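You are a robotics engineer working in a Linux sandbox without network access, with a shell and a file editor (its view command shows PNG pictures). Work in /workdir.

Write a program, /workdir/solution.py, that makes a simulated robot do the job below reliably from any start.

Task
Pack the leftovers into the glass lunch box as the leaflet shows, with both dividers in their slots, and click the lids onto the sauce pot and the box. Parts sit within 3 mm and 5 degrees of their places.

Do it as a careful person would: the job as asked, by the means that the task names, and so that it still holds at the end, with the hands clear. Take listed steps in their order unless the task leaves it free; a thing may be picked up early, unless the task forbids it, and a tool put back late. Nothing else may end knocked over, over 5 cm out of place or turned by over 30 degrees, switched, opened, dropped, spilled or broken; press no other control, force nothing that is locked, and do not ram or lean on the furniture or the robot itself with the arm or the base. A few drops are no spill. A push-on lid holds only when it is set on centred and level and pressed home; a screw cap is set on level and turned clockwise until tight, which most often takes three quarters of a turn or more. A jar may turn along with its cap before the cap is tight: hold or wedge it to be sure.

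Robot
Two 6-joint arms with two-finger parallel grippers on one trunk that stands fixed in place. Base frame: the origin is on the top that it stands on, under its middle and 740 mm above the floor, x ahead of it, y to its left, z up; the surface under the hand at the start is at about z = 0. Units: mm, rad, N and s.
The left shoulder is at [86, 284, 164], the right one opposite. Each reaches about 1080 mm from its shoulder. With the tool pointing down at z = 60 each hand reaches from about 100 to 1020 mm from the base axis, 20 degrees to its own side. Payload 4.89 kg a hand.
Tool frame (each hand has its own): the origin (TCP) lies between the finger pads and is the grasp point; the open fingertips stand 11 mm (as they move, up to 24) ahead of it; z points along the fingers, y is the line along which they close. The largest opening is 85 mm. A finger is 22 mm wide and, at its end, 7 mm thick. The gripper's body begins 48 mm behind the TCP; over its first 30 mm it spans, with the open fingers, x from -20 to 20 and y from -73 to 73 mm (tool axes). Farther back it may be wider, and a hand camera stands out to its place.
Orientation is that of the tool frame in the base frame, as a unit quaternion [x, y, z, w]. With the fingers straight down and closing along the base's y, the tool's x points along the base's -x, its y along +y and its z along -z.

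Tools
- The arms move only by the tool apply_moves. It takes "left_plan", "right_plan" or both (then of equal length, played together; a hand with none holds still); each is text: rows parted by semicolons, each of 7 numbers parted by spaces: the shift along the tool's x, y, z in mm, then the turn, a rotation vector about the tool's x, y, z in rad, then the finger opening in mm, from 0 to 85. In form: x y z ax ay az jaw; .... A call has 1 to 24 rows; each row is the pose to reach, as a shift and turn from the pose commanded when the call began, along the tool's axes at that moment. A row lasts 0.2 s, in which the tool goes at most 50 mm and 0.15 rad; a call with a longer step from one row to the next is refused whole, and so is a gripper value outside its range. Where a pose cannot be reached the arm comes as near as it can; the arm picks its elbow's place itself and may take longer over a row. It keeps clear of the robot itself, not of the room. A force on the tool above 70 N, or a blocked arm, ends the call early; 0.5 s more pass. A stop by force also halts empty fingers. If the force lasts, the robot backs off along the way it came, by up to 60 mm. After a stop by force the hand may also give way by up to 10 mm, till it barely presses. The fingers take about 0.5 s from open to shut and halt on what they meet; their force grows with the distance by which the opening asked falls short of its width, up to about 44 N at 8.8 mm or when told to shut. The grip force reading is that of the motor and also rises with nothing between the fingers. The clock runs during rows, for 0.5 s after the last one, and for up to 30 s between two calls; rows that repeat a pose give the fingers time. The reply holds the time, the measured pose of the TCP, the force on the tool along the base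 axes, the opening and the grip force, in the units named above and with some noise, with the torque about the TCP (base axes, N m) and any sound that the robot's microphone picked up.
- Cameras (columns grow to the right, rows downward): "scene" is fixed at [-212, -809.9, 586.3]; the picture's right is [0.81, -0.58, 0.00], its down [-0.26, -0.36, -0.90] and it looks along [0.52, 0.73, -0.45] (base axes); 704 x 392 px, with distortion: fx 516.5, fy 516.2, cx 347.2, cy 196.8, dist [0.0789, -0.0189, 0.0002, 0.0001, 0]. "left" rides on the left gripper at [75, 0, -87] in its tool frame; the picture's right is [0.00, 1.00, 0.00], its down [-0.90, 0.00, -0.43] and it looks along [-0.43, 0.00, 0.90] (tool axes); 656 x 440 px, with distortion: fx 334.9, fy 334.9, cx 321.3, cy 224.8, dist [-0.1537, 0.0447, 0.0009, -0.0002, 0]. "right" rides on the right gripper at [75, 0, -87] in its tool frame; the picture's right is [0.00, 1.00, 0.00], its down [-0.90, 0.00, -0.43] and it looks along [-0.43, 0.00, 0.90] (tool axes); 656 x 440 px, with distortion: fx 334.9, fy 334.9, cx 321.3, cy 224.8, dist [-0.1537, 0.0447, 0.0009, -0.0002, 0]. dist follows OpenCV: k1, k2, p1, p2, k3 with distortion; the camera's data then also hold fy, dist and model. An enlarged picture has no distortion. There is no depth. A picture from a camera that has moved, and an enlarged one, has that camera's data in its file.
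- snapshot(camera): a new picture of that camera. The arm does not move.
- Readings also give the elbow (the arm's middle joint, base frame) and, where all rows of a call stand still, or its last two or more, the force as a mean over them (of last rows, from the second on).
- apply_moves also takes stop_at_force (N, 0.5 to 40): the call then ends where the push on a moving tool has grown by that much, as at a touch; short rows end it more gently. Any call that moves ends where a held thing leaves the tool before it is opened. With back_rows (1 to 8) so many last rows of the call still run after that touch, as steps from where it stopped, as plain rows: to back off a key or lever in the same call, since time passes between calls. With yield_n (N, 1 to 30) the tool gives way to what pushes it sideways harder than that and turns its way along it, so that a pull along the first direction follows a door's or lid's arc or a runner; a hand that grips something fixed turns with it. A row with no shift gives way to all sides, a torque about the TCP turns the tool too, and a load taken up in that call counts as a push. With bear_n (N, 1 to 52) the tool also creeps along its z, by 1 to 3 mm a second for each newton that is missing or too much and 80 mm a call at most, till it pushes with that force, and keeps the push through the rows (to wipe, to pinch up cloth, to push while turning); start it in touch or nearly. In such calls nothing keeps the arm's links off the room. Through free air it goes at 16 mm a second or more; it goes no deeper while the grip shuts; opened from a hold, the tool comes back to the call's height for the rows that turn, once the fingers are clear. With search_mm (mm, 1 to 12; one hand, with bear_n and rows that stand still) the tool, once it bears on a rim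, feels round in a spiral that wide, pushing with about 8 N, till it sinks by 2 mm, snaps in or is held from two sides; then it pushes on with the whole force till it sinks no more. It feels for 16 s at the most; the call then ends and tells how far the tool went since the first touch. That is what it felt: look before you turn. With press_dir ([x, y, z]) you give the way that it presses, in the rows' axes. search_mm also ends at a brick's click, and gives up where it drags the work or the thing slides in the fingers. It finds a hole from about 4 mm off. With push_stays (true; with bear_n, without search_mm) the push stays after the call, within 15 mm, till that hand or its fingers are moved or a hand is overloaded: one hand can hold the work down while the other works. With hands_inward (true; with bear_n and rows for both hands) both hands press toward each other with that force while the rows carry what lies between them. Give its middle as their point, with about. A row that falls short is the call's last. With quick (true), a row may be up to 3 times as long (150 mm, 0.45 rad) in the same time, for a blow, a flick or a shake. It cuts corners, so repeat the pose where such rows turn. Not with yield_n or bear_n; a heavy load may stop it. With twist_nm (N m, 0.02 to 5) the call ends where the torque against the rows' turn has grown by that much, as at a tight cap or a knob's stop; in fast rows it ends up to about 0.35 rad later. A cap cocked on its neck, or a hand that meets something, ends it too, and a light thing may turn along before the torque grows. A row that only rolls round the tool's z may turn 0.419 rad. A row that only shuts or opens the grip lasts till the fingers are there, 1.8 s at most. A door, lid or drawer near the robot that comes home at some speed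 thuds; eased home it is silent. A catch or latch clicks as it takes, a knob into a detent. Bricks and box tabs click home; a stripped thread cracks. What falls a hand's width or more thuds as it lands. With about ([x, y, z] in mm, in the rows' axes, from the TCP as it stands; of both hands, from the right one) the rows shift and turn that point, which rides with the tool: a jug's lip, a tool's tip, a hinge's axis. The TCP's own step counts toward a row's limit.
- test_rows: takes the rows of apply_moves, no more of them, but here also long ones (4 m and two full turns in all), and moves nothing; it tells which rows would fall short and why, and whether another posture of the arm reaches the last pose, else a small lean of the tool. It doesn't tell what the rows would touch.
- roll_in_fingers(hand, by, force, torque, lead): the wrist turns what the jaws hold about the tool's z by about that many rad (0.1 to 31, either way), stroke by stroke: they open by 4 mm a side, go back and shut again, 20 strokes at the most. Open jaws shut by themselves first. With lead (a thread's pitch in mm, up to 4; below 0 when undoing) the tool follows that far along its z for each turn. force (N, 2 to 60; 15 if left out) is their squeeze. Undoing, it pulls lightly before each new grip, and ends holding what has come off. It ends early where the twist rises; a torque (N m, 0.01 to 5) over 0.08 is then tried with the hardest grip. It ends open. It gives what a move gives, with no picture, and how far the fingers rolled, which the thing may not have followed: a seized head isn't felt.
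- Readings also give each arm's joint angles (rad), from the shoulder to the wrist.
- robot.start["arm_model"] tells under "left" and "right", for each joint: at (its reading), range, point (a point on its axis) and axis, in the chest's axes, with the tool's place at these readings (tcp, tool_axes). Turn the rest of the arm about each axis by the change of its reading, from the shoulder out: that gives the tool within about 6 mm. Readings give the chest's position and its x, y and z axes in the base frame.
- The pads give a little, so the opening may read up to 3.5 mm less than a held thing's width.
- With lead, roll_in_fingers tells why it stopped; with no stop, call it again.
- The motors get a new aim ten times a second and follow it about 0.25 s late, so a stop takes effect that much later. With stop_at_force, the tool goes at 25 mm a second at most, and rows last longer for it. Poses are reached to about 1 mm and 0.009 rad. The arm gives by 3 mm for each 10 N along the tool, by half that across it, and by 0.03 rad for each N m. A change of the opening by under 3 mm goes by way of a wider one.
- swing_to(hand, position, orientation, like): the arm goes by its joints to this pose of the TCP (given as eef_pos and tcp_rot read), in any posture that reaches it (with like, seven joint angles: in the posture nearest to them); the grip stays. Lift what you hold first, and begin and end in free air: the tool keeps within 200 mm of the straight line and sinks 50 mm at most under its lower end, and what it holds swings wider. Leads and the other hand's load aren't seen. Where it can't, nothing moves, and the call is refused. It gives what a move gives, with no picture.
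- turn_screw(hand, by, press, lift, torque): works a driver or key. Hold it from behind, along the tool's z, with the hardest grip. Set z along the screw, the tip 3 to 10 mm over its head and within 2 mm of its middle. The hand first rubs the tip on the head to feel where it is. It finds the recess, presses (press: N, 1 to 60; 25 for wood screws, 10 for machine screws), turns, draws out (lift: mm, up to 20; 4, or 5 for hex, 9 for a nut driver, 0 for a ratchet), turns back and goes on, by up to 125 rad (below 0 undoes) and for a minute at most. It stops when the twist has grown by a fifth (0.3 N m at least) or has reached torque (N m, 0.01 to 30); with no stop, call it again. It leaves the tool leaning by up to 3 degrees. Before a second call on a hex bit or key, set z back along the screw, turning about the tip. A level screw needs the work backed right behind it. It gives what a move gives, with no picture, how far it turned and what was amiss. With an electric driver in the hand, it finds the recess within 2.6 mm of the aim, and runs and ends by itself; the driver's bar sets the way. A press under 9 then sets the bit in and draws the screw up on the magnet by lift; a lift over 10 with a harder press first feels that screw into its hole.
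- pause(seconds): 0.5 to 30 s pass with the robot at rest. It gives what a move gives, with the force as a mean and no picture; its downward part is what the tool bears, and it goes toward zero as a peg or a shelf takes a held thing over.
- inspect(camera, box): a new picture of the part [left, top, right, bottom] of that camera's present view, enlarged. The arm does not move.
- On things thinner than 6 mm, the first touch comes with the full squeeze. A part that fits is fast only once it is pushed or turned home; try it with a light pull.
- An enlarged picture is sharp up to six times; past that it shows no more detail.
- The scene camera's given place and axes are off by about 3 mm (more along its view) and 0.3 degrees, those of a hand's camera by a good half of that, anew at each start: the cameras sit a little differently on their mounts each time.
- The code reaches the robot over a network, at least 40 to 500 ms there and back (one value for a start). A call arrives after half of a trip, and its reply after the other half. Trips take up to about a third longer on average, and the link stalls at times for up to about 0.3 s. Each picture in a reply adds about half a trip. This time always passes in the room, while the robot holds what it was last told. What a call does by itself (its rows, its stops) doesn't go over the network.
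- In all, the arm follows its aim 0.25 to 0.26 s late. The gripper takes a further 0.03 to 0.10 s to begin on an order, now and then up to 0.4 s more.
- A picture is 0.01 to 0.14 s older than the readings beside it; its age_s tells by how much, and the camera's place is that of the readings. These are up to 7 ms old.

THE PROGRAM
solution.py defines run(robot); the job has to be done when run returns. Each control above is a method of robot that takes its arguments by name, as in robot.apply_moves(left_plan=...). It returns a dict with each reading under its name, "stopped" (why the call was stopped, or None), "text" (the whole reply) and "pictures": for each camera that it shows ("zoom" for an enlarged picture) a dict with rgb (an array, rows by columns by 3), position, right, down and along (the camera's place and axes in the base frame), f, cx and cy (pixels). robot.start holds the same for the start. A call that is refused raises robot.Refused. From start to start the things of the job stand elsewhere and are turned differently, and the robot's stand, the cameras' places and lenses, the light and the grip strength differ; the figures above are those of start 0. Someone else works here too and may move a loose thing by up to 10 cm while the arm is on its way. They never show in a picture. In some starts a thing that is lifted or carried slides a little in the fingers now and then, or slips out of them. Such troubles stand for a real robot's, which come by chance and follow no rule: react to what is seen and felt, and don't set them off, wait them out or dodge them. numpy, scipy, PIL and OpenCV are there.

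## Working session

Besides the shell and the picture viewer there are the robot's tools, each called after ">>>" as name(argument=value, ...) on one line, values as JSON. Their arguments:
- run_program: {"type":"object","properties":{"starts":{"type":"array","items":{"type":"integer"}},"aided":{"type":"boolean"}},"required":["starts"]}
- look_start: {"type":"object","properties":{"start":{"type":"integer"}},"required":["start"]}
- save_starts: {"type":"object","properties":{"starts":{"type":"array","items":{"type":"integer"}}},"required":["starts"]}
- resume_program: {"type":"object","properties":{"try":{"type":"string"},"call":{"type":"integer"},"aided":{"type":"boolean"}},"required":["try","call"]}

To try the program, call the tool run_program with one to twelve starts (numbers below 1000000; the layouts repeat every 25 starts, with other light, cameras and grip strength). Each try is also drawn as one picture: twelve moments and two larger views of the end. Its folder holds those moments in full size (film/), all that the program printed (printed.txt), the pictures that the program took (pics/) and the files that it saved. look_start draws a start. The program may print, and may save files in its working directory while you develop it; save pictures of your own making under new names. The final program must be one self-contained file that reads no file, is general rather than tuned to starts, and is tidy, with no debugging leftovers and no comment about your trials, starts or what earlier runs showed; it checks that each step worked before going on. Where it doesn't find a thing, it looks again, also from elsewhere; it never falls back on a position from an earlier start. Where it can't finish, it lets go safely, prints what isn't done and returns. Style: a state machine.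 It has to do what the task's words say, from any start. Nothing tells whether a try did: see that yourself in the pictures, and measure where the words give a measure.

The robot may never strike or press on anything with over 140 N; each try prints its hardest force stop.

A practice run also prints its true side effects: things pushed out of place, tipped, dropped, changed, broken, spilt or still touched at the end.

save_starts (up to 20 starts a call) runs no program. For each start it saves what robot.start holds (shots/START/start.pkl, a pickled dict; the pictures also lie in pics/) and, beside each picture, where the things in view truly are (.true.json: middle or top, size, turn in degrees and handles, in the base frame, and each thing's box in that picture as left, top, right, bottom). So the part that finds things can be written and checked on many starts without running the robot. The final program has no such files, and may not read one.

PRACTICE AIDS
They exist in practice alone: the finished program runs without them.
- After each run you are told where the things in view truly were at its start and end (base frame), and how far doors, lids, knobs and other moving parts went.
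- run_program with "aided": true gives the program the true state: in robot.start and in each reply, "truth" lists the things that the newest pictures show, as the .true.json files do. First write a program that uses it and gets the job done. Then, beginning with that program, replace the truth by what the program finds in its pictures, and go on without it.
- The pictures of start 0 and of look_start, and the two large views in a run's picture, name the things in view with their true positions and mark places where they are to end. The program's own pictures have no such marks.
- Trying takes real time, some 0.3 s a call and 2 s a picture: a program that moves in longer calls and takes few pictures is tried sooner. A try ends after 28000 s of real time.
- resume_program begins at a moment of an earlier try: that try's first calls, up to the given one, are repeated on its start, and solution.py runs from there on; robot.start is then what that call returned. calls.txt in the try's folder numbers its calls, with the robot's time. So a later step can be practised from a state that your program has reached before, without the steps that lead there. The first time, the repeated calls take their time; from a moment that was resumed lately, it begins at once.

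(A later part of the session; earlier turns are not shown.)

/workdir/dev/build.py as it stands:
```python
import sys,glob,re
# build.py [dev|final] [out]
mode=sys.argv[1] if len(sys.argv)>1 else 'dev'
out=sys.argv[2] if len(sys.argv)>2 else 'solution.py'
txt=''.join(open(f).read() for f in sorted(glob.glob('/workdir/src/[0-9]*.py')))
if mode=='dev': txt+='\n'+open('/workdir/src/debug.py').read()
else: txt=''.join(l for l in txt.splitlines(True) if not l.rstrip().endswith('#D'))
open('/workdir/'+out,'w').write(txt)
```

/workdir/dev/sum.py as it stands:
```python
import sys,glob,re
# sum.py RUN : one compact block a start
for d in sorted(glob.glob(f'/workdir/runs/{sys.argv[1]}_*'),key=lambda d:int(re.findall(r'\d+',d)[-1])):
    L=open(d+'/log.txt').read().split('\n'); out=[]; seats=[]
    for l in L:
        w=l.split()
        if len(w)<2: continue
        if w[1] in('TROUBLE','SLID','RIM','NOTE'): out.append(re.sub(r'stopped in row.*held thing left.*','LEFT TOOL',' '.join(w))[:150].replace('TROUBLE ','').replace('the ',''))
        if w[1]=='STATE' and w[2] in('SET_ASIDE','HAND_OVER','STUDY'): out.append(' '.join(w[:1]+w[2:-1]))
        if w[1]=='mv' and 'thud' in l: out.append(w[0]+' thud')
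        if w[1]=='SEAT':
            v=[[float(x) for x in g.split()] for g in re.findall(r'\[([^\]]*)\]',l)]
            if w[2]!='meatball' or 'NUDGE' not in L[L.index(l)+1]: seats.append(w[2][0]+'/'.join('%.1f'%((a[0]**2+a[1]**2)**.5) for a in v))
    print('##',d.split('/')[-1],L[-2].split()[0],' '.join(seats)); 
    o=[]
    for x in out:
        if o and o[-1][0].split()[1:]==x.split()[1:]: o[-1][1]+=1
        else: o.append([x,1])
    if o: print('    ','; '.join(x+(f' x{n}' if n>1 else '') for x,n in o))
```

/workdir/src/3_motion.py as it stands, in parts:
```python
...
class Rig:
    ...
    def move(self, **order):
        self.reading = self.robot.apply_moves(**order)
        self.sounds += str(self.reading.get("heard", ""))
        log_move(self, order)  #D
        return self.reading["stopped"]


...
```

>>> run_program(starts=[15,16,17,18,19,20,21,22,23,24])

```text
start 15: the program ran to its end; ended at 595 s after 376 calls; force stops 0; side effects: none; picture: runs/033_start15/film.png
truly, at the start (base frame, mm): glass lunch box middle [388.0, -20.0, 30.0], turned -6.0 degrees; divider middle [319.0, 145.0, 31.0], turned -97.0 degrees; divider middle [314.0, 97.0, 31.0], turned -97.0 degrees; meatball middle [148.0, 286.0, 16.0], turned 80.0 degrees; meatball middle [451.0, 165.0, 16.0], turned -107.0 degrees; meatball middle [285.0, 215.0, 16.0], turned -109.0 degrees; cornbread middle [125.0, 66.0, 17.0], turned 8.0 degrees; sauce pot middle [296.0, -186.0, 18.0], turned -171.0 degrees; sauce pot lid middle [376.0, -197.0, 6.0], turned -29.0 degrees; lunch box lid middle [312.0, -399.0, 21.0], turned -22.0 degrees; leaflet middle [612.0, -42.0, 133.0], turned -89.0 degrees; supper plate middle [360.0, 342.0, 10.0], turned -90.0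 degrees; drying block middle [316.0, 121.0, 12.0], turned -97.0 degrees
truly, at the end (base frame, mm): glass lunch box middle [386.0, -21.0, 30.0], turned -5.0 degrees; divider middle [417.0, -25.0, 31.0], turned 175.0 degrees; divider middle [355.0, -19.0, 31.0], turned 175.0 degrees; meatball middle [319.0, -54.0, 22.0], turned -180.0 degrees; meatball middle [327.0, 23.0, 22.0], turned -46.0 degrees; meatball middle [323.0, -16.0, 22.0], turned -85.0 degrees; cornbread middle [387.0, -21.0, 23.0], turned -5.0 degrees; sauce pot middle [447.0, -27.0, 24.0], turned -83.0 degrees; sauce pot lid middle [447.0, -27.0, 41.0], turned 59.0 degrees; lunch box lid middle [386.0, -21.0, 70.0], turned -5.0 degrees; supper plate middle [360.0, 342.0, 10.0], turned -90.0 degrees; drying block middle [316.0, 119.0, 12.0], turned -96.0 degrees

start 16: the program ran to its end; ended at 708 s after 443 calls; force stops 0; side effects: none; picture: runs/033_start16/film.png
truly, at the start (base frame, mm): glass lunch box middle [281.0, -9.0, 30.0], turned -152.0 degrees; divider middle [222.0, 191.0, 31.0], turned -80.0 degrees; divider middle [231.0, 144.0, 31.0], turned -80.0 degrees; meatball middle [520.0, 269.0, 16.0], turned -135.0 degrees; meatball middle [418.0, 365.0, 21.0], turned 56.0 degrees; meatball middle [223.0, 456.0, 16.0], turned 117.0 degrees; cornbread middle [358.0, 138.0, 17.0], turned -81.0 degrees; sauce pot middle [238.0, -156.0, 18.0], turned -27.0 degrees; sauce pot lid middle [429.0, -171.0, 6.0], turned 148.0 degrees; lunch box lid middle [335.0, -406.0, 21.0], turned 133.0 degrees; leaflet middle [628.0, 4.0, 133.0], turned -90.0 degrees; supper plate middle [360.0, 342.0, 10.0], turned -90.0 degrees; drying block middle [226.0, 168.0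, 12.0], turned -80.0 degrees
truly, at the end (base frame, mm): glass lunch box middle [282.0, -6.0, 30.0], turned -151.0 degrees; divider middle [256.0, -22.0, 31.0], turned -151.0 degrees; divider middle [310.0, 8.0, 31.0], turned -151.0 degrees; meatball middle [355.0, -9.0, 22.0], turned 9.0 degrees; meatball middle [337.0, 24.0, 22.0], turned 5.0 degrees; meatball middle [317.0, 58.0, 22.0], turned -44.0 degrees; cornbread middle [281.0, -6.0, 23.0], turned -151.0 degrees; sauce pot middle [228.0, -36.0, 24.0], turned -95.0 degrees; sauce pot lid middle [228.0, -36.0, 41.0], turned 169.0 degrees; lunch box lid middle [282.0, -6.0, 70.0], turned -151.0 degrees; supper plate middle [360.0, 342.0, 10.0], turned -90.0 degrees; drying block middle [227.0, 167.0, 12.0], turned -80.0 degrees

start 17: the program ran to its end; ended at 732 s after 389 calls; force stops 0; side effects: none; picture: runs/033_start17/film.png
truly, at the start (base frame, mm): glass lunch box middle [230.0, -19.0, 30.0], turned 84.0 degrees; divider middle [405.0, 103.0, 31.0], turned -66.0 degrees; divider middle [425.0, 59.0, 31.0], turned -66.0 degrees; meatball middle [583.0, 331.0, 16.0], turned -92.0 degrees; meatball middle [277.0, 445.0, 16.0], turned -116.0 degrees; cornbread middle [494.0, 290.0, 17.0], turned 178.0 degrees; sauce pot lid middle [408.0, -78.0, 6.0], turned -137.0 degrees; lunch box lid middle [431.0, -373.0, 21.0], turned -176.0 degrees; leaflet middle [628.0, -2.0, 133.0], turned -90.0 degrees; supper plate middle [360.0, 342.0, 10.0], turned -90.0 degrees; drying block middle [415.0, 81.0, 12.0], turned -66.0 degrees
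truly, at the end (base frame, mm): glass lunch box middle [233.0, -19.0, 30.0], turned 84.0 degrees; divider middle [236.0, 11.0, 31.0], turned -96.0 degrees; divider middle [230.0, -50.0, 31.0], turned -96.0 degrees; meatball middle [241.0, 42.0, 22.0], turned -109.0 degrees; meatball middle [204.0, 46.0, 22.0], turned 45.0 degrees; meatball middle [278.0, 38.0, 22.0], turned -172.0 degrees; cornbread middle [234.0, -20.0, 23.0], turned 84.0 degrees; sauce pot middle [227.0, -83.0, 24.0], turned -13.0 degrees; sauce pot lid middle [227.0, -83.0, 41.0], turned -102.0 degrees; lunch box lid middle [233.0, -19.0, 70.0], turned -96.0 degrees; supper plate middle [360.0, 342.0, 10.0], turned -90.0 degrees; drying block middle [416.0, 81.0, 12.0], turned -66.0 degrees

start 18: the program ran to its end; ended at 620 s after 385 calls; force stops 0; side effects: none; picture: runs/033_start18/film.png
truly, at the start (base frame, mm): glass lunch box middle [271.0, 8.0, 30.0], turned 179.0 degrees; divider middle [306.0, 182.0, 31.0], turned -70.0 degrees; divider middle [322.0, 137.0, 31.0], turned -70.0 degrees; meatball middle [364.0, 509.0, 16.0], turned -117.0 degrees; meatball middle [199.0, 176.0, 16.0], turned 18.0 degrees; cornbread middle [461.0, 114.0, 17.0], turned 102.0 degrees; sauce pot middle [299.0, -177.0, 18.0], turned 15.0 degrees; sauce pot lid middle [400.0, -128.0, 6.0], turned -59.0 degrees; lunch box lid middle [276.0, -432.0, 21.0], turned 30.0 degrees; leaflet middle [625.0, 1.0, 133.0], turned -90.0 degrees; supper plate middle [360.0, 342.0, 10.0], turned -90.0 degrees; drying block middle [314.0, 160.0, 12.0], turned -70.0 degrees
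truly, at the end (base frame, mm): glass lunch box middle [273.0, 8.0, 30.0], turned 178.0 degrees; divider middle [242.0, 8.0, 31.0], turned 178.0 degrees; divider middle [304.0, 7.0, 31.0], turned -2.0 degrees; meatball middle [337.0, 45.0, 22.0], turned -66.0 degrees; meatball middle [335.0, -32.0, 22.0], turned 179.0 degrees; meatball middle [337.0, 6.0, 22.0], turned 20.0 degrees; cornbread middle [274.0, 9.0, 23.0], turned -2.0 degrees; sauce pot middle [210.0, 10.0, 24.0], turned 109.0 degrees; lunch box lid middle [273.0, 8.0, 70.0], turned 178.0 degrees; supper plate middle [360.0, 342.0, 10.0], turned -90.0 degrees; drying block middle [314.0, 160.0, 12.0], turned -70.0 degrees

start 19: the program ran to its end; ended at 1007 s after 534 calls; force stops 0; side effects: none; picture: runs/033_start19/film.png
truly, at the start (base frame, mm): glass lunch box middle [322.0, -120.0, 30.0], turned -10.0 degrees; divider middle [259.0, 73.0, 31.0], turned -58.0 degrees; divider middle [285.0, 32.0, 31.0], turned -58.0 degrees; meatball middle [395.0, 186.0, 16.0], turned -36.0 degrees; meatball middle [285.0, 304.0, 21.0], turned 5.0 degrees; cornbread middle [119.0, 190.0, 17.0], turned -11.0 degrees; sauce pot middle [142.0, -112.0, 18.0], turned -81.0 degrees; sauce pot lid middle [384.0, 109.0, 6.0], turned -170.0 degrees; lunch box lid middle [271.0, -377.0, 21.0], turned 58.0 degrees; leaflet middle [558.0, -84.0, 133.0], turned -91.0 degrees; supper plate middle [355.0, 317.0, 10.0], turned -115.0 degrees; drying block middle [272.0, 52.0, 12.0], turned -58.0 degrees
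truly, at the end (base frame, mm): glass lunch box middle [323.0, -120.0, 30.0], turned -10.0 degrees; divider middle [354.0, -125.0, 31.0], turned -10.0 degrees; divider middle [292.0, -115.0, 31.0], turned -10.0 degrees; meatball middle [254.0, -148.0, 22.0], turned -157.0 degrees; meatball middle [261.0, -109.0, 22.0], turned -51.0 degrees; meatball middle [267.0, -69.0, 22.0], turned -9.0 degrees; cornbread middle [323.0, -121.0, 23.0], turned -10.0 degrees; sauce pot middle [384.0, -131.0, 24.0], turned -21.0 degrees; sauce pot lid middle [384.0, -131.0, 41.0], turned -164.0 degrees; lunch box lid middle [323.0, -120.0, 70.0], turned 170.0 degrees; supper plate middle [355.0, 317.0, 10.0], turned -115.0 degrees; drying block middle [272.0, 52.0, 12.0], turned -58.0 degrees; leaflet middle [558.0, -84.0, 133.0], turned -91.0 degrees

start 20: the program ran to its end; ended at 519 s after 335 calls; force stops 0; side effects: none; picture: runs/033_start20/film.png
truly, at the start (base frame, mm): glass lunch box middle [388.0, -79.0, 30.0], turned 113.0 degrees; divider middle [340.0, 165.0, 31.0], turned -114.0 degrees; divider middle [320.0, 121.0, 31.0], turned -114.0 degrees; meatball middle [472.0, 114.0, 16.0], turned -52.0 degrees; meatball middle [449.0, 238.0, 16.0], turned 141.0 degrees; meatball middle [423.0, 514.0, 16.0], turned -70.0 degrees; cornbread middle [177.0, 7.0, 17.0], turned -76.0 degrees; sauce pot middle [172.0, -68.0, 18.0], turned 138.0 degrees; lunch box lid middle [348.0, -369.0, 21.0], turned -85.0 degrees; leaflet middle [619.0, 53.0, 133.0], turned -92.0 degrees; supper plate middle [360.0, 342.0, 10.0], turned -90.0 degrees; drying block middle [330.0, 143.0, 12.0], turned -114.0 degrees
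truly, at the end (base frame, mm): glass lunch box middle [389.0, -79.0, 30.0], turned 112.0 degrees; divider middle [400.0, -107.0, 31.0], turned -68.0 degrees; divider middle [377.0, -50.0, 31.0], turned -68.0 degrees; meatball middle [400.0, -7.0, 22.0], turned 45.0 degrees; meatball middle [367.0, -21.0, 22.0], turned 18.0 degrees; meatball middle [330.0, -35.0, 22.0], turned -25.0 degrees; cornbread middle [389.0, -79.0, 23.0], turned -68.0 degrees; sauce pot middle [413.0, -136.0, 24.0], turned 147.0 degrees; sauce pot lid middle [413.0, -136.0, 41.0], turned 136.0 degrees; lunch box lid middle [389.0, -79.0, 70.0], turned -68.0 degrees; supper plate middle [360.0, 342.0, 10.0], turned -90.0 degrees; drying block middle [331.0, 145.0, 12.0], turned -114.0 degrees; leaflet middle [619.0, 53.0, 133.0], turned -92.0 degrees

start 21: the program ran to its end; ended at 665 s after 361 calls; force stops 0; side effects: none; picture: runs/033_start21/film.png
truly, at the start (base frame, mm): glass lunch box middle [284.0, -48.0, 30.0], turned -89.0 degrees; divider middle [261.0, 145.0, 31.0], turned -95.0 degrees; divider middle [257.0, 97.0, 31.0], turned -95.0 degrees; meatball middle [385.0, 199.0, 16.0], turned -104.0 degrees; meatball middle [349.0, 431.0, 16.0], turned -137.0 degrees; meatball middle [140.0, 118.0, 16.0], turned -27.0 degrees; cornbread middle [385.0, 117.0, 17.0], turned 74.0 degrees; sauce pot middle [426.0, -84.0, 18.0], turned 165.0 degrees; sauce pot lid middle [167.0, -112.0, 6.0], turned 78.0 degrees; lunch box lid middle [334.0, -394.0, 21.0], turned -3.0 degrees; leaflet middle [574.0, -65.0, 133.0], turned -90.0 degrees; supper plate middle [310.0, 292.0, 10.0], turned -90.0 degrees; drying block middle [259.0, 121.0, 12.0],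 turned -95.0 degrees
truly, at the end (base frame, mm): glass lunch box middle [285.0, -48.0, 30.0], turned -87.0 degrees; divider middle [287.0, -78.0, 31.0], turned -88.0 degrees; meatball middle [320.0, 16.0, 22.0], turned -150.0 degrees; meatball middle [243.0, 12.0, 22.0], turned -124.0 degrees; meatball middle [282.0, 14.0, 22.0], turned -22.0 degrees; cornbread middle [285.0, -48.0, 23.0], turned 93.0 degrees; sauce pot middle [286.0, -111.0, 24.0], turned 138.0 degrees; sauce pot lid middle [286.0, -111.0, 41.0], turned 20.0 degrees; lunch box lid middle [285.0, -48.0, 70.0], turned 92.0 degrees; supper plate middle [310.0, 292.0, 10.0], turned -90.0 degrees; drying block middle [259.0, 120.0, 12.0], turned -95.0 degrees; leaflet middle [574.0, -65.0, 133.0], turned -90.0 degrees

start 22: the program ran to its end; ended at 581 s after 374 calls; force stops 0; side effects: none; picture: runs/033_start22/film.png
truly, at the start (base frame, mm): glass lunch box middle [374.0, -93.0, 30.0], turned 89.0 degrees; divider middle [177.0, 136.0, 31.0], turned -86.0 degrees; divider middle [181.0, 89.0, 31.0], turned -86.0 degrees; cornbread middle [259.0, 440.0, 17.0], turned 132.0 degrees; sauce pot lid middle [370.0, -248.0, 6.0], turned -23.0 degrees; lunch box lid middle [343.0, -416.0, 21.0], turned 175.0 degrees; leaflet middle [564.0, -112.0, 133.0], turned -91.0 degrees; supper plate middle [310.0, 292.0, 10.0], turned -90.0 degrees
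truly, at the end (base frame, mm): glass lunch box middle [375.0, -93.0, 30.0], turned 90.0 degrees; divider middle [375.0, -61.0, 31.0], turned -90.0 degrees; divider middle [375.0, -123.0, 31.0], turned -90.0 degrees; meatball middle [336.0, -30.0, 22.0], turned 88.0 degrees; meatball middle [375.0, -31.0, 22.0], turned 125.0 degrees; meatball middle [413.0, -30.0, 22.0], turned 89.0 degrees; cornbread middle [376.0, -92.0, 23.0], turned 90.0 degrees; sauce pot middle [375.0, -154.0, 24.0], turned -21.0 degrees; sauce pot lid middle [375.0, -154.0, 41.0], turned 10.0 degrees; lunch box lid middle [375.0, -93.0, 70.0], turned -90.0 degrees; supper plate middle [310.0, 292.0, 10.0], turned -90.0 degrees; drying block middle [179.0, 112.0, 12.0], turned -86.0 degrees; leaflet middle [564.0, -112.0, 133.0], turned -91.0 degrees

start 23: the program ran to its end; ended at 639 s after 364 calls; force stops 0; side effects: none; picture: runs/033_start23/film.png
truly, at the start (base frame, mm): glass lunch box middle [242.0, -14.0, 30.0], turned 108.0 degrees; divider middle [305.0, 192.0, 31.0], turned -90.0 degrees; divider middle [305.0, 144.0, 31.0], turned -90.0 degrees; meatball middle [97.0, 34.0, 16.0], turned 136.0 degrees; meatball middle [398.0, 350.0, 21.0], turned 60.0 degrees; meatball middle [458.0, 164.0, 16.0], turned -64.0 degrees; cornbread middle [329.0, 278.0, 17.0], turned 153.0 degrees; sauce pot middle [404.0, -138.0, 18.0], turned -104.0 degrees; sauce pot lid middle [379.0, -10.0, 6.0], turned 106.0 degrees; lunch box lid middle [404.0, -351.0, 21.0], turned 143.0 degrees; supper plate middle [421.0, 393.0, 10.0], turned -71.0 degrees; leaflet middle [609.0, 27.0, 133.0], turned -90.0 degrees; drying block middle [305.0, 168.0, 12.0], turned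 -90.0 degrees
truly, at the end (base frame, mm): glass lunch box middle [241.0, -15.0, 30.0], turned 109.0 degrees; divider middle [252.0, -44.0, 31.0], turned -71.0 degrees; divider middle [231.0, 15.0, 31.0], turned -71.0 degrees; meatball middle [185.0, 32.0, 22.0], turned 58.0 degrees; meatball middle [222.0, 44.0, 22.0], turned 46.0 degrees; meatball middle [258.0, 56.0, 22.0], turned -109.0 degrees; cornbread middle [241.0, -15.0, 23.0], turned 109.0 degrees; sauce pot middle [262.0, -73.0, 24.0], turned -91.0 degrees; sauce pot lid middle [262.0, -73.0, 41.0], turned 146.0 degrees; lunch box lid middle [241.0, -15.0, 70.0], turned -71.0 degrees; supper plate middle [421.0, 393.0, 10.0], turned -71.0 degrees; drying block middle [305.0, 167.0, 12.0], turned -90.0 degrees

start 24: the program ran to its end; ended at 262 s after 160 calls; force stops 0; side effects: none; picture: runs/033_start24/film.png
truly, at the start (base frame, mm): glass lunch box middle [206.0, -4.0, 30.0], turned -164.0 degrees; divider middle [390.0, 74.0, 31.0], turned -66.0 degrees; divider middle [410.0, 30.0, 31.0], turned -66.0 degrees; meatball middle [338.0, 200.0, 16.0], turned 61.0 degrees; meatball middle [151.0, 251.0, 16.0], turned -39.0 degrees; meatball middle [325.0, 300.0, 21.0], turned 35.0 degrees; cornbread middle [526.0, 287.0, 17.0], turned 34.0 degrees; sauce pot middle [438.0, -133.0, 18.0], turned 81.0 degrees; sauce pot lid middle [206.0, -195.0, 6.0], turned -141.0 degrees; lunch box lid middle [345.0, -409.0, 21.0], turned 42.0 degrees; leaflet middle [606.0, -31.0, 133.0], turned -90.0 degrees; supper plate middle [355.0, 358.0, 10.0], turned -88.0 degrees; drying block middle [400.0, 52.0, 12.0], turned -66.0 degrees
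truly, at the end (base frame, mm): glass lunch box middle [206.0, -4.0, 30.0], turned -164.0 degrees; divider middle [236.0, 4.0, 31.0], turned 16.0 degrees; divider middle [176.0, -13.0, 31.0], turned 16.0 degrees; meatball middle [338.0, 200.0, 16.0], turned 61.0 degrees; meatball middle [103.0, 298.0, 16.0], turned 0.0 degrees; meatball middle [325.0, 300.0, 21.0], turned 35.0 degrees; cornbread middle [526.0, 287.0, 17.0], turned 34.0 degrees; sauce pot middle [438.0, -133.0, 18.0], turned 81.0 degrees; sauce pot lid middle [206.0, -195.0, 6.0], turned -141.0 degrees; lunch box lid middle [345.0, -409.0, 21.0], turned 42.0 degrees; supper plate middle [355.0, 358.0, 10.0], turned -88.0 degrees; drying block middle [400.0, 53.0, 12.0], turned -67.0 degrees
Not done: meatball, meatball, meatball, cornbread, sauce pot, pot lid, box lid. Last trouble: the left arm fell short.
```

```bash
cd /workdir; cat > dev/err.py <<'E'
import sys,numpy as np
# stdin lines: start bx by yaw | d x y ... (d divider, m ball, c cornbread, p pot)
for l in sys.stdin:
    h,r=l.split('|'); s,bx,by,yaw=map(float,h.split()); w=r.split(); it=[(w[i],np.array([float(w[i+1])-bx,float(w[i+2])-by])) for i in range(0,len(w),3)]
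    a=np.radians(yaw); R=np.array([[np.cos(a),np.sin(a)],[-np.sin(a),np.cos(a)]]); it=[(k,R@p) for k,p in it]
    sg=np.sign([p[0] for k,p in it if k=='m'][0])
    P={'d':[(31,0),(-31,0)],'m':[(62.5*sg,y) for y in(-38.5,0,38.5)],'c':[(0,0)],'p':[(-62.5*sg,0)]}
    e=[(k,min(np.hypot(*(p-q)) for q in P[k])) for k,p in it]
    print(int(s),' '.join(f'{k}{x:.1f}' for k,x in e),'max %.1f'%max(x for _,x in e))
E
python3 dev/err.py <<'E'
15 386 -21 -5| d 417 -25 d 355 -19 m 319 -54 m 327 23 m 323 -16 c 387 -21 p 447 -27
16 282 -6 -151| d 256 -22 d 310 8 m 355 -9 m 337 24 m 317 58 c 281 -6 p 228 -36
17 233 -19 84| d 236 11 d 230 -50 m 241 42 m 204 46 m 278 38 c 234 -20 p 227 -83
18 273 8 178| d 242 8 d 304 7 m 337 45 m 335 -32 m 337 6 c 274 9 p 210 10
19 323 -120 -10| d 354 -125 d 292 -115 m 254 -148 m 261 -109 m 267 -69 c 323 -121 p 384 -131
20 389 -79 112| d 400 -107 d 377 -50 m 400 -7 m 367 -21 m 330 -35 c 389 -79 p 413 -136
21 285 -48 -87| d 287 -78 m 320 16 m 243 12 m 282 14 c 285 -48 p 286 -111
22 375 -93 90| d 375 -61 d 375 -123 m 336 -30 m 375 -31 m 413 -30 c 376 -92 p 375 -154
23 241 -15 109| d 252 -44 d 231 15 m 185 32 m 222 44 m 258 56 c 241 -15 p 262 -73
E
sed -n 95,162p runs/033_start24/calls.txt | tr -s ' ' | tr '\n' ';' | sed 's/apply_moves/mv/g'; ls runs/033_start24/pics | grep png | tail -14 | tr '\n' ' '
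```

```text
15 d1.3 d0.7 m1.4 m0.2 m0.9 c1.0 p1.4 max 1.4
16 d1.5 d1.4 m0.5 m0.5 m1.0 c1.0 p0.7 max 1.5
17 d0.9 d0.3 m1.9 m3.0 m1.1 c1.4 p1.9 max 3.0
18 d1.1 d0.1 m0.7 m1.1 m1.5 c1.4 p0.6 max 1.5
19 d0.6 d0.6 m1.2 m0.5 m2.5 c1.0 p0.6 max 2.5
20 d1.0 d0.5 m1.3 m1.4 m0.5 c0.0 p1.1 max 1.4
21 d1.0 m0.5 m0.5 m0.5 c0.0 p2.3 max 2.3
22 d1.0 d1.0 m0.7 m0.5 m0.7 c1.4 p1.5 max 1.5
23 d1.0 d0.7 m0.9 m1.4 m1.1 c0.0 p1.3 max 1.4
95 167.8 s mv;96 167.9 s snapshot;97 169.7 s mv;98 169.8 s snapshot;99 171.2 s mv;100 171.3 s snapshot;101 173.1 s mv;102 175.9 s mv;103 178.7 s mv;104 178.8 s snapshot;105 180.8 s mv;106 180.9 s snapshot;107 182.6 s mv;108 182.7 s snapshot;109 184.8 s mv;110 184.8 s snapshot;111 189.1 s mv;112 189.2 s snapshot;113 191.4 s mv;114 191.5 s snapshot;115 193.2 s mv;116 193.3 s snapshot;117 195.4 s mv;118 195.5 s snapshot;119 209.0 s mv;120 209.1 s test_rows;121 211.9 s mv;122 214.7 s mv;123 214.8 s snapshot;124 216.6 s mv;125 216.6 s snapshot;126 217.8 s mv;127 218.8 s mv;128 219.8 s mv;129 222.0 s mv;130 223.0 s mv;131 224.0 s mv;132 225.4 s mv;133 226.4 s mv;134 227.4 s mv;135 229.1 s mv;136 230.4 s mv;137 232.4 s mv;138 233.2 s mv;139 233.2 s snapshot;140 233.4 s snapshot;141 235.2 s mv;142 236.0 s mv;143 236.1 s snapshot;144 236.2 s snapshot;145 237.9 s mv;146 238.7 s mv;147 238.8 s snapshot;148 239.0 s snapshot;149 240.7 s mv;150 241.6 s mv;151 241.7 s snapshot;152 241.8 s snapshot;153 243.0 s mv;154 244.4 s mv;155 247.8 s mv;156 249.9 s mv;157 251.2 s mv;158 253.2 s mv;159 257.8 s mv;160 262.2 s mv;135_right.png 137_right.png 139_right.png 141_right.png 147_left.png 149_left.png 164_left.png 165_right.png 169_left.png 170_right.png 173_left.png 174_right.png 177_left.png 178_right.png 
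```

View /workdir/runs/033_start24/film.png

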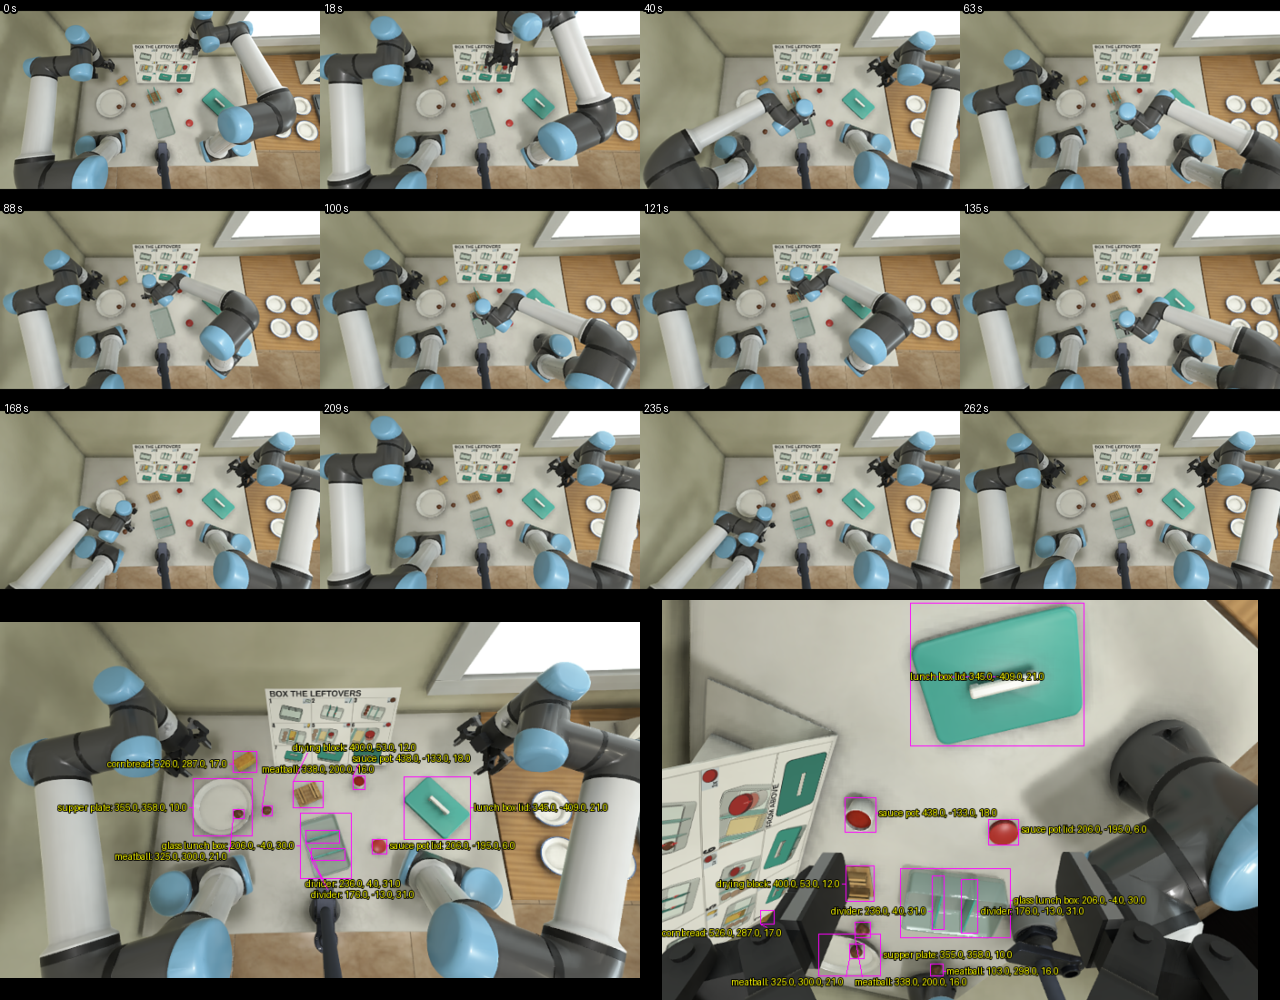

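```bash
cd /workdir; python3 dev/build.py dev
```

```text
(no output)
```

>>> run_program(starts=[24,17,19,49,42,44], aided=true)

```text
start 24: the program ran to its end; ended at 558 s after 361 calls; force stops 0; side effects: none; picture: runs/034_start24/film.png
truly, at the start (base frame, mm): glass lunch box middle [206.0, -4.0, 30.0], turned -164.0 degrees; divider middle [390.0, 74.0, 31.0], turned -66.0 degrees; divider middle [410.0, 30.0, 31.0], turned -66.0 degrees; meatball middle [338.0, 200.0, 16.0], turned 61.0 degrees; meatball middle [151.0, 251.0, 16.0], turned -39.0 degrees; meatball middle [325.0, 300.0, 21.0], turned 35.0 degrees; cornbread middle [526.0, 287.0, 17.0], turned 34.0 degrees; sauce pot middle [438.0, -133.0, 18.0], turned 81.0 degrees; sauce pot lid middle [206.0, -195.0, 6.0], turned -141.0 degrees; lunch box lid middle [345.0, -409.0, 21.0], turned 42.0 degrees; leaflet middle [606.0, -31.0, 133.0], turned -90.0 degrees; supper plate middle [355.0, 358.0, 10.0], turned -88.0 degrees; drying block middle [400.0, 52.0, 12.0], turned -66.0 degrees
truly, at the end (base frame, mm): glass lunch box middle [208.0, -6.0, 30.0], turned -163.0 degrees; divider middle [238.0, 4.0, 31.0], turned 17.0 degrees; divider middle [179.0, -15.0, 31.0], turned 17.0 degrees; meatball middle [267.0, 13.0, 22.0], turned 20.0 degrees; meatball middle [255.0, 50.0, 22.0], turned -163.0 degrees; meatball middle [279.0, -24.0, 22.0], turned -18.0 degrees; cornbread middle [207.0, -5.0, 23.0], turned 17.0 degrees; sauce pot middle [148.0, -24.0, 24.0], turned -175.0 degrees; sauce pot lid middle [148.0, -24.0, 41.0], turned -41.0 degrees; lunch box lid middle [208.0, -6.0, 70.0], turned -163.0 degrees; supper plate middle [355.0, 358.0, 10.0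], turned -88.0 degrees; drying block middle [400.0, 53.0, 12.0], turned -66.0 degrees
setbacks 0

start 17: the program ran to its end; ended at 684 s after 367 calls; force stops 0; side effects: none; picture: runs/034_start17/film.png
truly, at the start (base frame, mm): glass lunch box middle [230.0, -19.0, 30.0], turned 84.0 degrees; divider middle [405.0, 103.0, 31.0], turned -66.0 degrees; divider middle [425.0, 59.0, 31.0], turned -66.0 degrees; meatball middle [583.0, 331.0, 16.0], turned -92.0 degrees; meatball middle [277.0, 445.0, 16.0], turned -116.0 degrees; cornbread middle [494.0, 290.0, 17.0], turned 178.0 degrees; sauce pot lid middle [408.0, -78.0, 6.0], turned -137.0 degrees; lunch box lid middle [431.0, -373.0, 21.0], turned -176.0 degrees; leaflet middle [628.0, -2.0, 133.0], turned -90.0 degrees; supper plate middle [360.0, 342.0, 10.0], turned -90.0 degrees; drying block middle [415.0, 81.0, 12.0], turned -66.0 degrees
truly, at the end (base frame, mm): glass lunch box middle [230.0, -20.0, 30.0], turned 84.0 degrees; divider middle [232.0, 12.0, 31.0], turned -96.0 degrees; divider middle [227.0, -51.0, 31.0], turned -96.0 degrees; meatball middle [236.0, 42.0, 22.0], turned -117.0 degrees; meatball middle [198.0, 46.0, 22.0], turned -47.0 degrees; meatball middle [275.0, 38.0, 22.0], turned -175.0 degrees; cornbread middle [230.0, -20.0, 23.0], turned 84.0 degrees; sauce pot middle [224.0, -81.0, 24.0], turned -17.0 degrees; sauce pot lid middle [224.0, -81.0, 41.0], turned -104.0 degrees; lunch box lid middle [230.0, -20.0, 70.0], turned -96.0 degrees; supper plate middle [360.0, 342.0, 10.0], turned -90.0 degrees; drying block middle [415.0, 83.0, 12.0], turned -66.0 degrees
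setbacks 0

start 19: the program ran to its end; ended at 703 s after 374 calls; force stops 0; side effects: none; picture: runs/034_start19/film.png
truly, at the start (base frame, mm): glass lunch box middle [322.0, -120.0, 30.0], turned -10.0 degrees; divider middle [259.0, 73.0, 31.0], turned -58.0 degrees; divider middle [285.0, 32.0, 31.0], turned -58.0 degrees; meatball middle [395.0, 186.0, 16.0], turned -36.0 degrees; meatball middle [285.0, 304.0, 21.0], turned 5.0 degrees; cornbread middle [119.0, 190.0, 17.0], turned -11.0 degrees; sauce pot middle [142.0, -112.0, 18.0], turned -81.0 degrees; sauce pot lid middle [384.0, 109.0, 6.0], turned -170.0 degrees; lunch box lid middle [271.0, -377.0, 21.0], turned 58.0 degrees; leaflet middle [558.0, -84.0, 133.0], turned -91.0 degrees; supper plate middle [355.0, 317.0, 10.0], turned -115.0 degrees; drying block middle [272.0, 52.0, 12.0], turned -58.0 degrees
truly, at the end (base frame, mm): glass lunch box middle [322.0, -121.0, 30.0], turned -10.0 degrees; divider middle [352.0, -126.0, 31.0], turned -10.0 degrees; divider middle [291.0, -115.0, 31.0], turned -10.0 degrees; meatball middle [254.0, -148.0, 22.0], turned 123.0 degrees; meatball middle [262.0, -110.0, 22.0], turned -45.0 degrees; meatball middle [268.0, -71.0, 22.0], turned -13.0 degrees; cornbread middle [322.0, -122.0, 23.0], turned -10.0 degrees; sauce pot middle [385.0, -132.0, 24.0], turned -123.0 degrees; sauce pot lid middle [385.0, -132.0, 41.0], turned -103.0 degrees; lunch box lid middle [322.0, -121.0, 70.0], turned 170.0 degrees; supper plate middle [355.0, 317.0, 10.0], turned -115.0 degrees; drying block middle [272.0, 52.0, 12.0], turned -58.0 degrees; leaflet middle [558.0, -84.0, 133.0], turned -91.0 degrees
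setbacks 0

start 49: the program ran to its end; ended at 588 s after 391 calls; force stops 0; side effects: none; picture: runs/034_start49/film.png
truly, at the start (base frame, mm): glass lunch box middle [206.0, -4.0, 30.0], turned -164.0 degrees; divider middle [390.0, 74.0, 31.0], turned -66.0 degrees; divider middle [410.0, 30.0, 31.0], turned -66.0 degrees; meatball middle [338.0, 200.0, 16.0], turned 61.0 degrees; meatball middle [151.0, 251.0, 16.0], turned -39.0 degrees; meatball middle [325.0, 300.0, 21.0], turned 35.0 degrees; cornbread middle [526.0, 287.0, 17.0], turned 34.0 degrees; sauce pot middle [438.0, -133.0, 18.0], turned 81.0 degrees; sauce pot lid middle [206.0, -195.0, 6.0], turned -141.0 degrees; lunch box lid middle [345.0, -409.0, 21.0], turned 42.0 degrees; leaflet middle [606.0, -31.0, 133.0], turned -90.0 degrees; drying block middle [400.0, 52.0, 12.0], turned -66.0 degrees; supper plate middle [355.0, 358.0, 10.0], turned -88.0 degrees
truly, at the end (base frame, mm): glass lunch box middle [204.0, -5.0, 30.0], turned -163.0 degrees; divider middle [233.0, 5.0, 31.0], turned 17.0 degrees; divider middle [174.0, -15.0, 31.0], turned 17.0 degrees; meatball middle [262.0, 13.0, 22.0], turned 28.0 degrees; meatball middle [252.0, 50.0, 22.0], turned -163.0 degrees; meatball middle [274.0, -24.0, 22.0], turned -19.0 degrees; cornbread middle [203.0, -5.0, 23.0], turned 17.0 degrees; sauce pot middle [144.0, -24.0, 24.0], turned -174.0 degrees; sauce pot lid middle [144.0, -24.0, 41.0], turned -40.0 degrees; lunch box lid middle [204.0, -5.0, 70.0], turned -163.0 degrees; supper plate middle [355.0, 358.0, 10.0], turned -88.0 degrees; drying block middle [400.0, 53.0, 12.0], turned -66.0 degrees
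setbacks 0

start 42: the program ran to its end; ended at 633 s after 404 calls; force stops 0; side effects: none; picture: runs/034_start42/film.png
truly, at the start (base frame, mm): glass lunch box middle [230.0, -19.0, 30.0], turned 84.0 degrees; divider middle [405.0, 103.0, 31.0], turned -66.0 degrees; divider middle [425.0, 59.0, 31.0], turned -66.0 degrees; meatball middle [583.0, 331.0, 16.0], turned -92.0 degrees; meatball middle [93.0, 175.0, 16.0], turned -27.0 degrees; cornbread middle [494.0, 290.0, 17.0], turned 178.0 degrees; sauce pot middle [224.0, -224.0, 18.0], turned -12.0 degrees; sauce pot lid middle [408.0, -78.0, 6.0], turned -137.0 degrees; lunch box lid middle [431.0, -373.0, 21.0], turned -176.0 degrees; leaflet middle [628.0, -2.0, 133.0], turned -90.0 degrees; drying block middle [415.0, 81.0, 12.0], turned -66.0 degrees; supper plate middle [360.0, 342.0, 10.0], turned -90.0 degrees
truly, at the end (base frame, mm): glass lunch box middle [230.0, -18.0, 30.0], turned 86.0 degrees; divider middle [232.0, 13.0, 31.0], turned -94.0 degrees; divider middle [227.0, -49.0, 31.0], turned -94.0 degrees; meatball middle [235.0, 43.0, 22.0], turned -110.0 degrees; meatball middle [197.0, 48.0, 22.0], turned -43.0 degrees; meatball middle [273.0, 41.0, 22.0], turned -169.0 degrees; cornbread middle [230.0, -19.0, 23.0], turned 86.0 degrees; sauce pot middle [226.0, -81.0, 24.0], turned -13.0 degrees; sauce pot lid middle [226.0, -81.0, 41.0], turned -99.0 degrees; lunch box lid middle [230.0, -18.0, 70.0], turned -94.0 degrees; supper plate middle [360.0, 342.0, 10.0], turned -90.0 degrees; drying block middle [416.0, 79.0, 12.0], turned -66.0 degrees
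setbacks 0

start 44: the program ran to its end; ended at 682 s after 443 calls; force stops 0; side effects: none; picture: runs/034_start44/film.png
truly, at the start (base frame, mm): glass lunch box middle [322.0, -120.0, 30.0], turned -10.0 degrees; divider middle [259.0, 73.0, 31.0], turned -58.0 degrees; divider middle [285.0, 32.0, 31.0], turned -58.0 degrees; meatball middle [395.0, 186.0, 16.0], turned -36.0 degrees; meatball middle [285.0, 304.0, 21.0], turned 5.0 degrees; cornbread middle [119.0, 190.0, 17.0], turned -11.0 degrees; sauce pot middle [142.0, -112.0, 18.0], turned -81.0 degrees; sauce pot lid middle [384.0, 109.0, 6.0], turned -170.0 degrees; lunch box lid middle [271.0, -377.0, 21.0], turned 58.0 degrees; leaflet middle [558.0, -84.0, 133.0], turned -91.0 degrees; supper plate middle [355.0, 317.0, 10.0], turned -115.0 degrees; drying block middle [272.0, 52.0, 12.0], turned -58.0 degrees
truly, at the end (base frame, mm): glass lunch box middle [321.0, -120.0, 30.0], turned -10.0 degrees; divider middle [352.0, -125.0, 31.0], turned -10.0 degrees; divider middle [290.0, -115.0, 31.0], turned -10.0 degrees; meatball middle [254.0, -147.0, 22.0], turned 121.0 degrees; meatball middle [259.0, -109.0, 22.0], turned -121.0 degrees; meatball middle [267.0, -72.0, 22.0], turned -6.0 degrees; cornbread middle [321.0, -120.0, 23.0], turned -10.0 degrees; sauce pot middle [382.0, -131.0, 24.0], turned -33.0 degrees; sauce pot lid middle [382.0, -131.0, 41.0], turned -109.0 degrees; lunch box lid middle [321.0, -120.0, 70.0], turned 170.0 degrees; supper plate middle [355.0, 317.0, 10.0], turned -115.0 degrees; drying block middle [274.0, 50.0, 12.0], turned -58.0 degrees; leaflet middle [558.0, -84.0, 133.0], turned -91.0 degrees
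setbacks 1
```

>>> resume_program(try="033_start24", call=118, aided=true)

```text
start 24: the program crashed; ended at 683 s after 281 calls; force stops 0; side effects: lo pot is still touched; picture: runs/035_start24/film.png
truly, at the start (base frame, mm): glass lunch box middle [206.0, -4.0, 30.0], turned -164.0 degrees; divider middle [390.0, 74.0, 31.0], turned -66.0 degrees; divider middle [410.0, 30.0, 31.0], turned -66.0 degrees; meatball middle [338.0, 200.0, 16.0], turned 61.0 degrees; meatball middle [151.0, 251.0, 16.0], turned -39.0 degrees; meatball middle [325.0, 300.0, 21.0], turned 35.0 degrees; cornbread middle [526.0, 287.0, 17.0], turned 34.0 degrees; sauce pot middle [438.0, -133.0, 18.0], turned 81.0 degrees; sauce pot lid middle [206.0, -195.0, 6.0], turned -141.0 degrees; lunch box lid middle [345.0, -409.0, 21.0], turned 42.0 degrees; leaflet middle [606.0, -31.0, 133.0], turned -90.0 degrees; supper plate middle [355.0, 358.0, 10.0], turned -88.0 degrees; drying block middle [400.0, 52.0, 12.0], turned -66.0 degrees
truly, at the end (base frame, mm): glass lunch box middle [207.0, -5.0, 30.0], turned -164.0 degrees; divider middle [237.0, 5.0, 31.0], turned 16.0 degrees; divider middle [178.0, -13.0, 31.0], turned 16.0 degrees; meatball middle [267.0, 12.0, 22.0], turned 25.0 degrees; meatball middle [257.0, 51.0, 22.0], turned 3.0 degrees; meatball middle [278.0, -24.0, 22.0], turned -14.0 degrees; cornbread middle [207.0, -5.0, 23.0], turned 17.0 degrees; sauce pot middle [148.0, -22.0, 89.0], turned -170.0 degrees; sauce pot lid middle [206.0, -195.0, 6.0], turned -141.0 degrees; lunch box lid middle [345.0, -409.0, 21.0], turned 42.0 degrees; drying block middle [400.0, 53.0, 12.0], turned -67.0 degrees; supper plate middle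 [355.0, 358.0, 10.0], turned -88.0 degrees
Traceback (most recent call last):
  File "solution.py", line 2006, in run
    Job(robot).run()
    ~~~~~~~~~~~~~~^^
  File "solution.py", line 1462, in run
    state = getattr(self, state.name.lower())()
  File "solution.py", line 1585, in carry
    if part.kind is not MEATBALL and self.measure_grip([close, self.side_view()]) > 3:
                                                               ~~~~~~~~~~~~~~^^
  File "solution.py", line 1870, in side_view
    view = self.arm.other.look(np.concatenate([mapped(each.pose, each.kind.hulls[0]) for each in (box, self.part)]))
  File "solution.py", line 972, in look
    lens = self.rig.robot.start["pictures"][self.name]
           ~~~~~~~~~~~~~~~~~~~~~~~~~~~~~~~~^^^^^^^^^^^
KeyError: 'left'
```

```bash
cd /workdir; python3 dev/sum.py 034 | cut -c1-250; d=$(ls -d runs/035*); n=$(grep -n "TROUBLE" $d/log.txt | head -1 | cut -d: -f1); sed -n "$((n-22)),$((n+12))p" $d/log.txt | cut -c1-330; grep -n "snapshot\|inspect" runs/033_start17/calls.txt | tail -9 | tr -s ' ' | tr '\n' ';'
```

```text
## 034_start17 367 d0.6/1.7 d2.1/1.7 d0.3/0.3 m0.9/0.3 m1.1/1.1 m1.0/1.3 c0.9/1.4 s0.6/1.5 p1.1/1.5 m0.1/1.2 m1.6/1.6 m0.8/1.3 c0.4/1.4 p0.9/1.5 b0.0/0.0
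     82 RIM 0; 87 RIM 1.2
## 034_start19 374 d0.3/0.6 d1.5/0.7 d1.7/0.7 m0.9/1.0 m1.1/0.9 m1.5/1.6 c1.1/1.0 s0.4/0.5 p1.5/0.5 m0.9/0.2 m1.2/1.5 m1.3/1.6 c0.9/1.0 p1.5/0.5 b0.0/0.0
     104 SET_ASIDE meatball; 245 SET_ASIDE cornbread
## 034_start24 361 d0.7/0.6 d2.1/0.6 d0.6/0.9 m0.6/1.6 m0.4/0.7 m0.9/0.8 c0.8/1.4 s0.7/0.7 p0.3/0.7 m0.7/1.8 m0.7/0.4 m0.8/0.8 c0.9/1.4 p0.3/0.7 b0.0/0.0
## 034_start42 404 d0.9/1.2 d0.2/1.2 d0.7/0.7 m1.7/2.3 m0.2/0.2 m1.6/2.4 c1.3/1.0 s1.4/0.5 p2.4/1.4 p0.2/0.9 m1.3/1.0 m0.4/1.0 m1.6/2.4 c0.2/1.0 p0.4/0.9 b0.0/0.0
     57 RIM 0; 62 RIM 1.2; 67 RIM -1.2; 72 RIM 0.4; 355 NOTE adjust 66 0.0 [60.3 1. 27.1] 0
## 034_start44 443 d0.6/1.4 d0.5/0.8 m0.4/0.2 m0.2/0.9 m0.9/0.5 c0.9/0.0 s0.4/0.5 p2.0/1.8 p0.5/0.5 m0.1/1.2 m0.1/1.2 m1.5/0.5 c1.1/0.0 p0.6/0.5 b0.0/0.0
     99 SET_ASIDE meatball; 155 NOTE off wall [ 0. -1.9]; 259 SET_ASIDE cornbread; 272 cornbread is not where it was; 386 NOTE adjust 66 0.0 [64.3 -0.8 27.1] -180
## 034_start49 391 d0.6/0.9 d1.0/1.4 m0.2/1.5 m0.5/1.0 m1.9/1.8 m1.3/0.8 c0.9/1.0 s1.2/1.4 p3.3/2.8 p1.2/0.7 m0.4/0.5 m0.8/1.1 m1.2/0.8 c1.0/1.0 p1.2/0.7 b0.0/0.0
     228 NOTE adjust 37 8 [-62.2 0.4 22.8] -134; 340 NOTE adjust 66 0.0 [65.5 1.4 27.1] 180
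 28 wall 0.04 (np.float64(582.0), np.float64(89.99999999999999))
 28 wall 0.04 (np.float64(730.0), np.float64(0.0))
 28 fit track divider [239.9 -2.7 30.5] tilt 0.0 q 0.43 ERR [ 3.9 -6.7 -0.5] y1.0 truetilt 0
 28 fit track meatball [338.5 202.1 16. ] tilt 0.0 q 0.8 ERR [0.5 2.1 0. ] truetilt 0
 28 fit track meatball [326.3 301.3 21. ] tilt 0.0 q 0.86 ERR [1.3 1.3 0. ] truetilt 0
 28 fit track meatball [101. 297.7 16. ] tilt 0.0 q 0.68 ERR [-2. -0.3 0. ] truetilt 73
 28 fit track cornbread [525.4 288.7 17. ] tilt 0.0 q 0.7 ERR [-0.6 1.7 0. ] y-1.2 truetilt 0
 28 fit track sauce pot [ 439.4 -131.8 18. ] tilt 0.0 q 0.69 ERR [1.4 1.2 0. ] truetilt 0
 28 fit track pot lid [ 207. -194.5 5.5] tilt 0.0 q 0.62 ERR [ 1. 0.5 -0.5] truetilt 0
 28 fit track box lid [ 345.6 -410.3 20.5] tilt 0.0 q 0.81 ERR [ 0.6 -1.3 -0.5] y0.3 truetilt 0
 28 fit survey leaflet [607.4 -27.5 0. ] tilt 0.0 q None ERR [ 1.4 3.5 -133. ] y-89.7 truetilt 0
 28 fit survey plate [354. 358. 9.5] tilt 0.0 q None 
 28 fit survey drying block [400. 56. 12.] tilt 0.0 q None 
 28 fit survey lunch box [204.3 -3.8 30. ] tilt 0.0 q None ERR [-1.7 0.2 0. ] y0.1 truetilt 0
 28 fit survey divider [236.9 1.6 30.5] tilt 0.0 q None ERR [ 0.9 -2.4 -0.5] y0.1 truetilt 0
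 28 fit survey meatball [338.5 202.1 16. ] tilt 0.0 q None ERR [0.5 2.1 0. ] truetilt 0
 28 fit survey meatball [326.3 301.3 21. ] tilt 0.0 q None ERR [1.3 1.3 0. ] truetilt 0
 28 fit survey meatball [101. 297.7 16. ] tilt 0.0 q None ERR [-2. -0.3 0. ] truetilt 73
 28 fit survey cornbread [525.4 288.7 17. ] tilt 0.0 q None ERR [-0.6 1.7 0. ] y-1.2 truetilt 0
 28 fit survey sauce pot [ 439.4 -131.8 18. ] tilt 0.0 q None ERR [1.4 1.2 0. ] truetilt 0
 28 fit survey pot lid [ 207. -194.5 5.5] tilt 0.0 q None ERR [ 1. 0.5 -0.5] truetilt 0
 28 fit survey box lid [ 345.6 -410.3 20.5] tilt 0.0 q None ERR [ 0.6 -1.3 -0.5] y0.3 truetilt 0
 28 TROUBLE the divider is not to be seen
 28 STATE RECOVER None 232.5
 28 STATE SURVEY None 232.5
 29 mv l 244.2 6 [339.8, 299.7, 429.8] F [0.0, -0.6, -0.1] g 85.5 0.2
 31 mv l 246.3 7 [399.9, 79.5, 430.6] F [-0.4, -0.3, -0.9] g 85.5 0.0
 33 mv l 248.1 5 [400.3, 80.6, 429.5] F [0.5, -0.8, 0.8] g 85.5 0.1
 35 mv l 250.3 7 [398.8, 299.1, 430.3] F [0.5, -0.3, -0.4] g 85.5 0.0
 37 mv r 252.3 6 [340.1, -298.9, 430.6] F [-0.1, 0.0, -0.5] g 85.4 0.1
 39 mv r 254.4 7 [397.4, -79.9, 431.4] F [-0.1, 0.8, -0.4] g 85.4 0.0
 41 mv r 256.2 5 [400.3, -80.0, 429.1] F [0.3, 0.5, -0.1] g 85.4 0.0
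 43 mv r 258.3 7 [402.7, -302.6, 430.0] F [0.5, -0.6, 0.7] g 85.4 0.1
 44 cand leaflet [607. -28. 0.] 7.98 0.78
 44 cand leaflet [607. -28. 0.] 7.98 0.76
341:341 649.0 s snapshot;357:357 675.0 s snapshot;359:359 677.7 s snapshot;361:361 680.4 s snapshot;364:364 685.9 s snapshot;366:366 688.6 s snapshot;374:374 704.1 s snapshot;375:375 704.7 s inspect;388:388 728.6 s snapshot;
```

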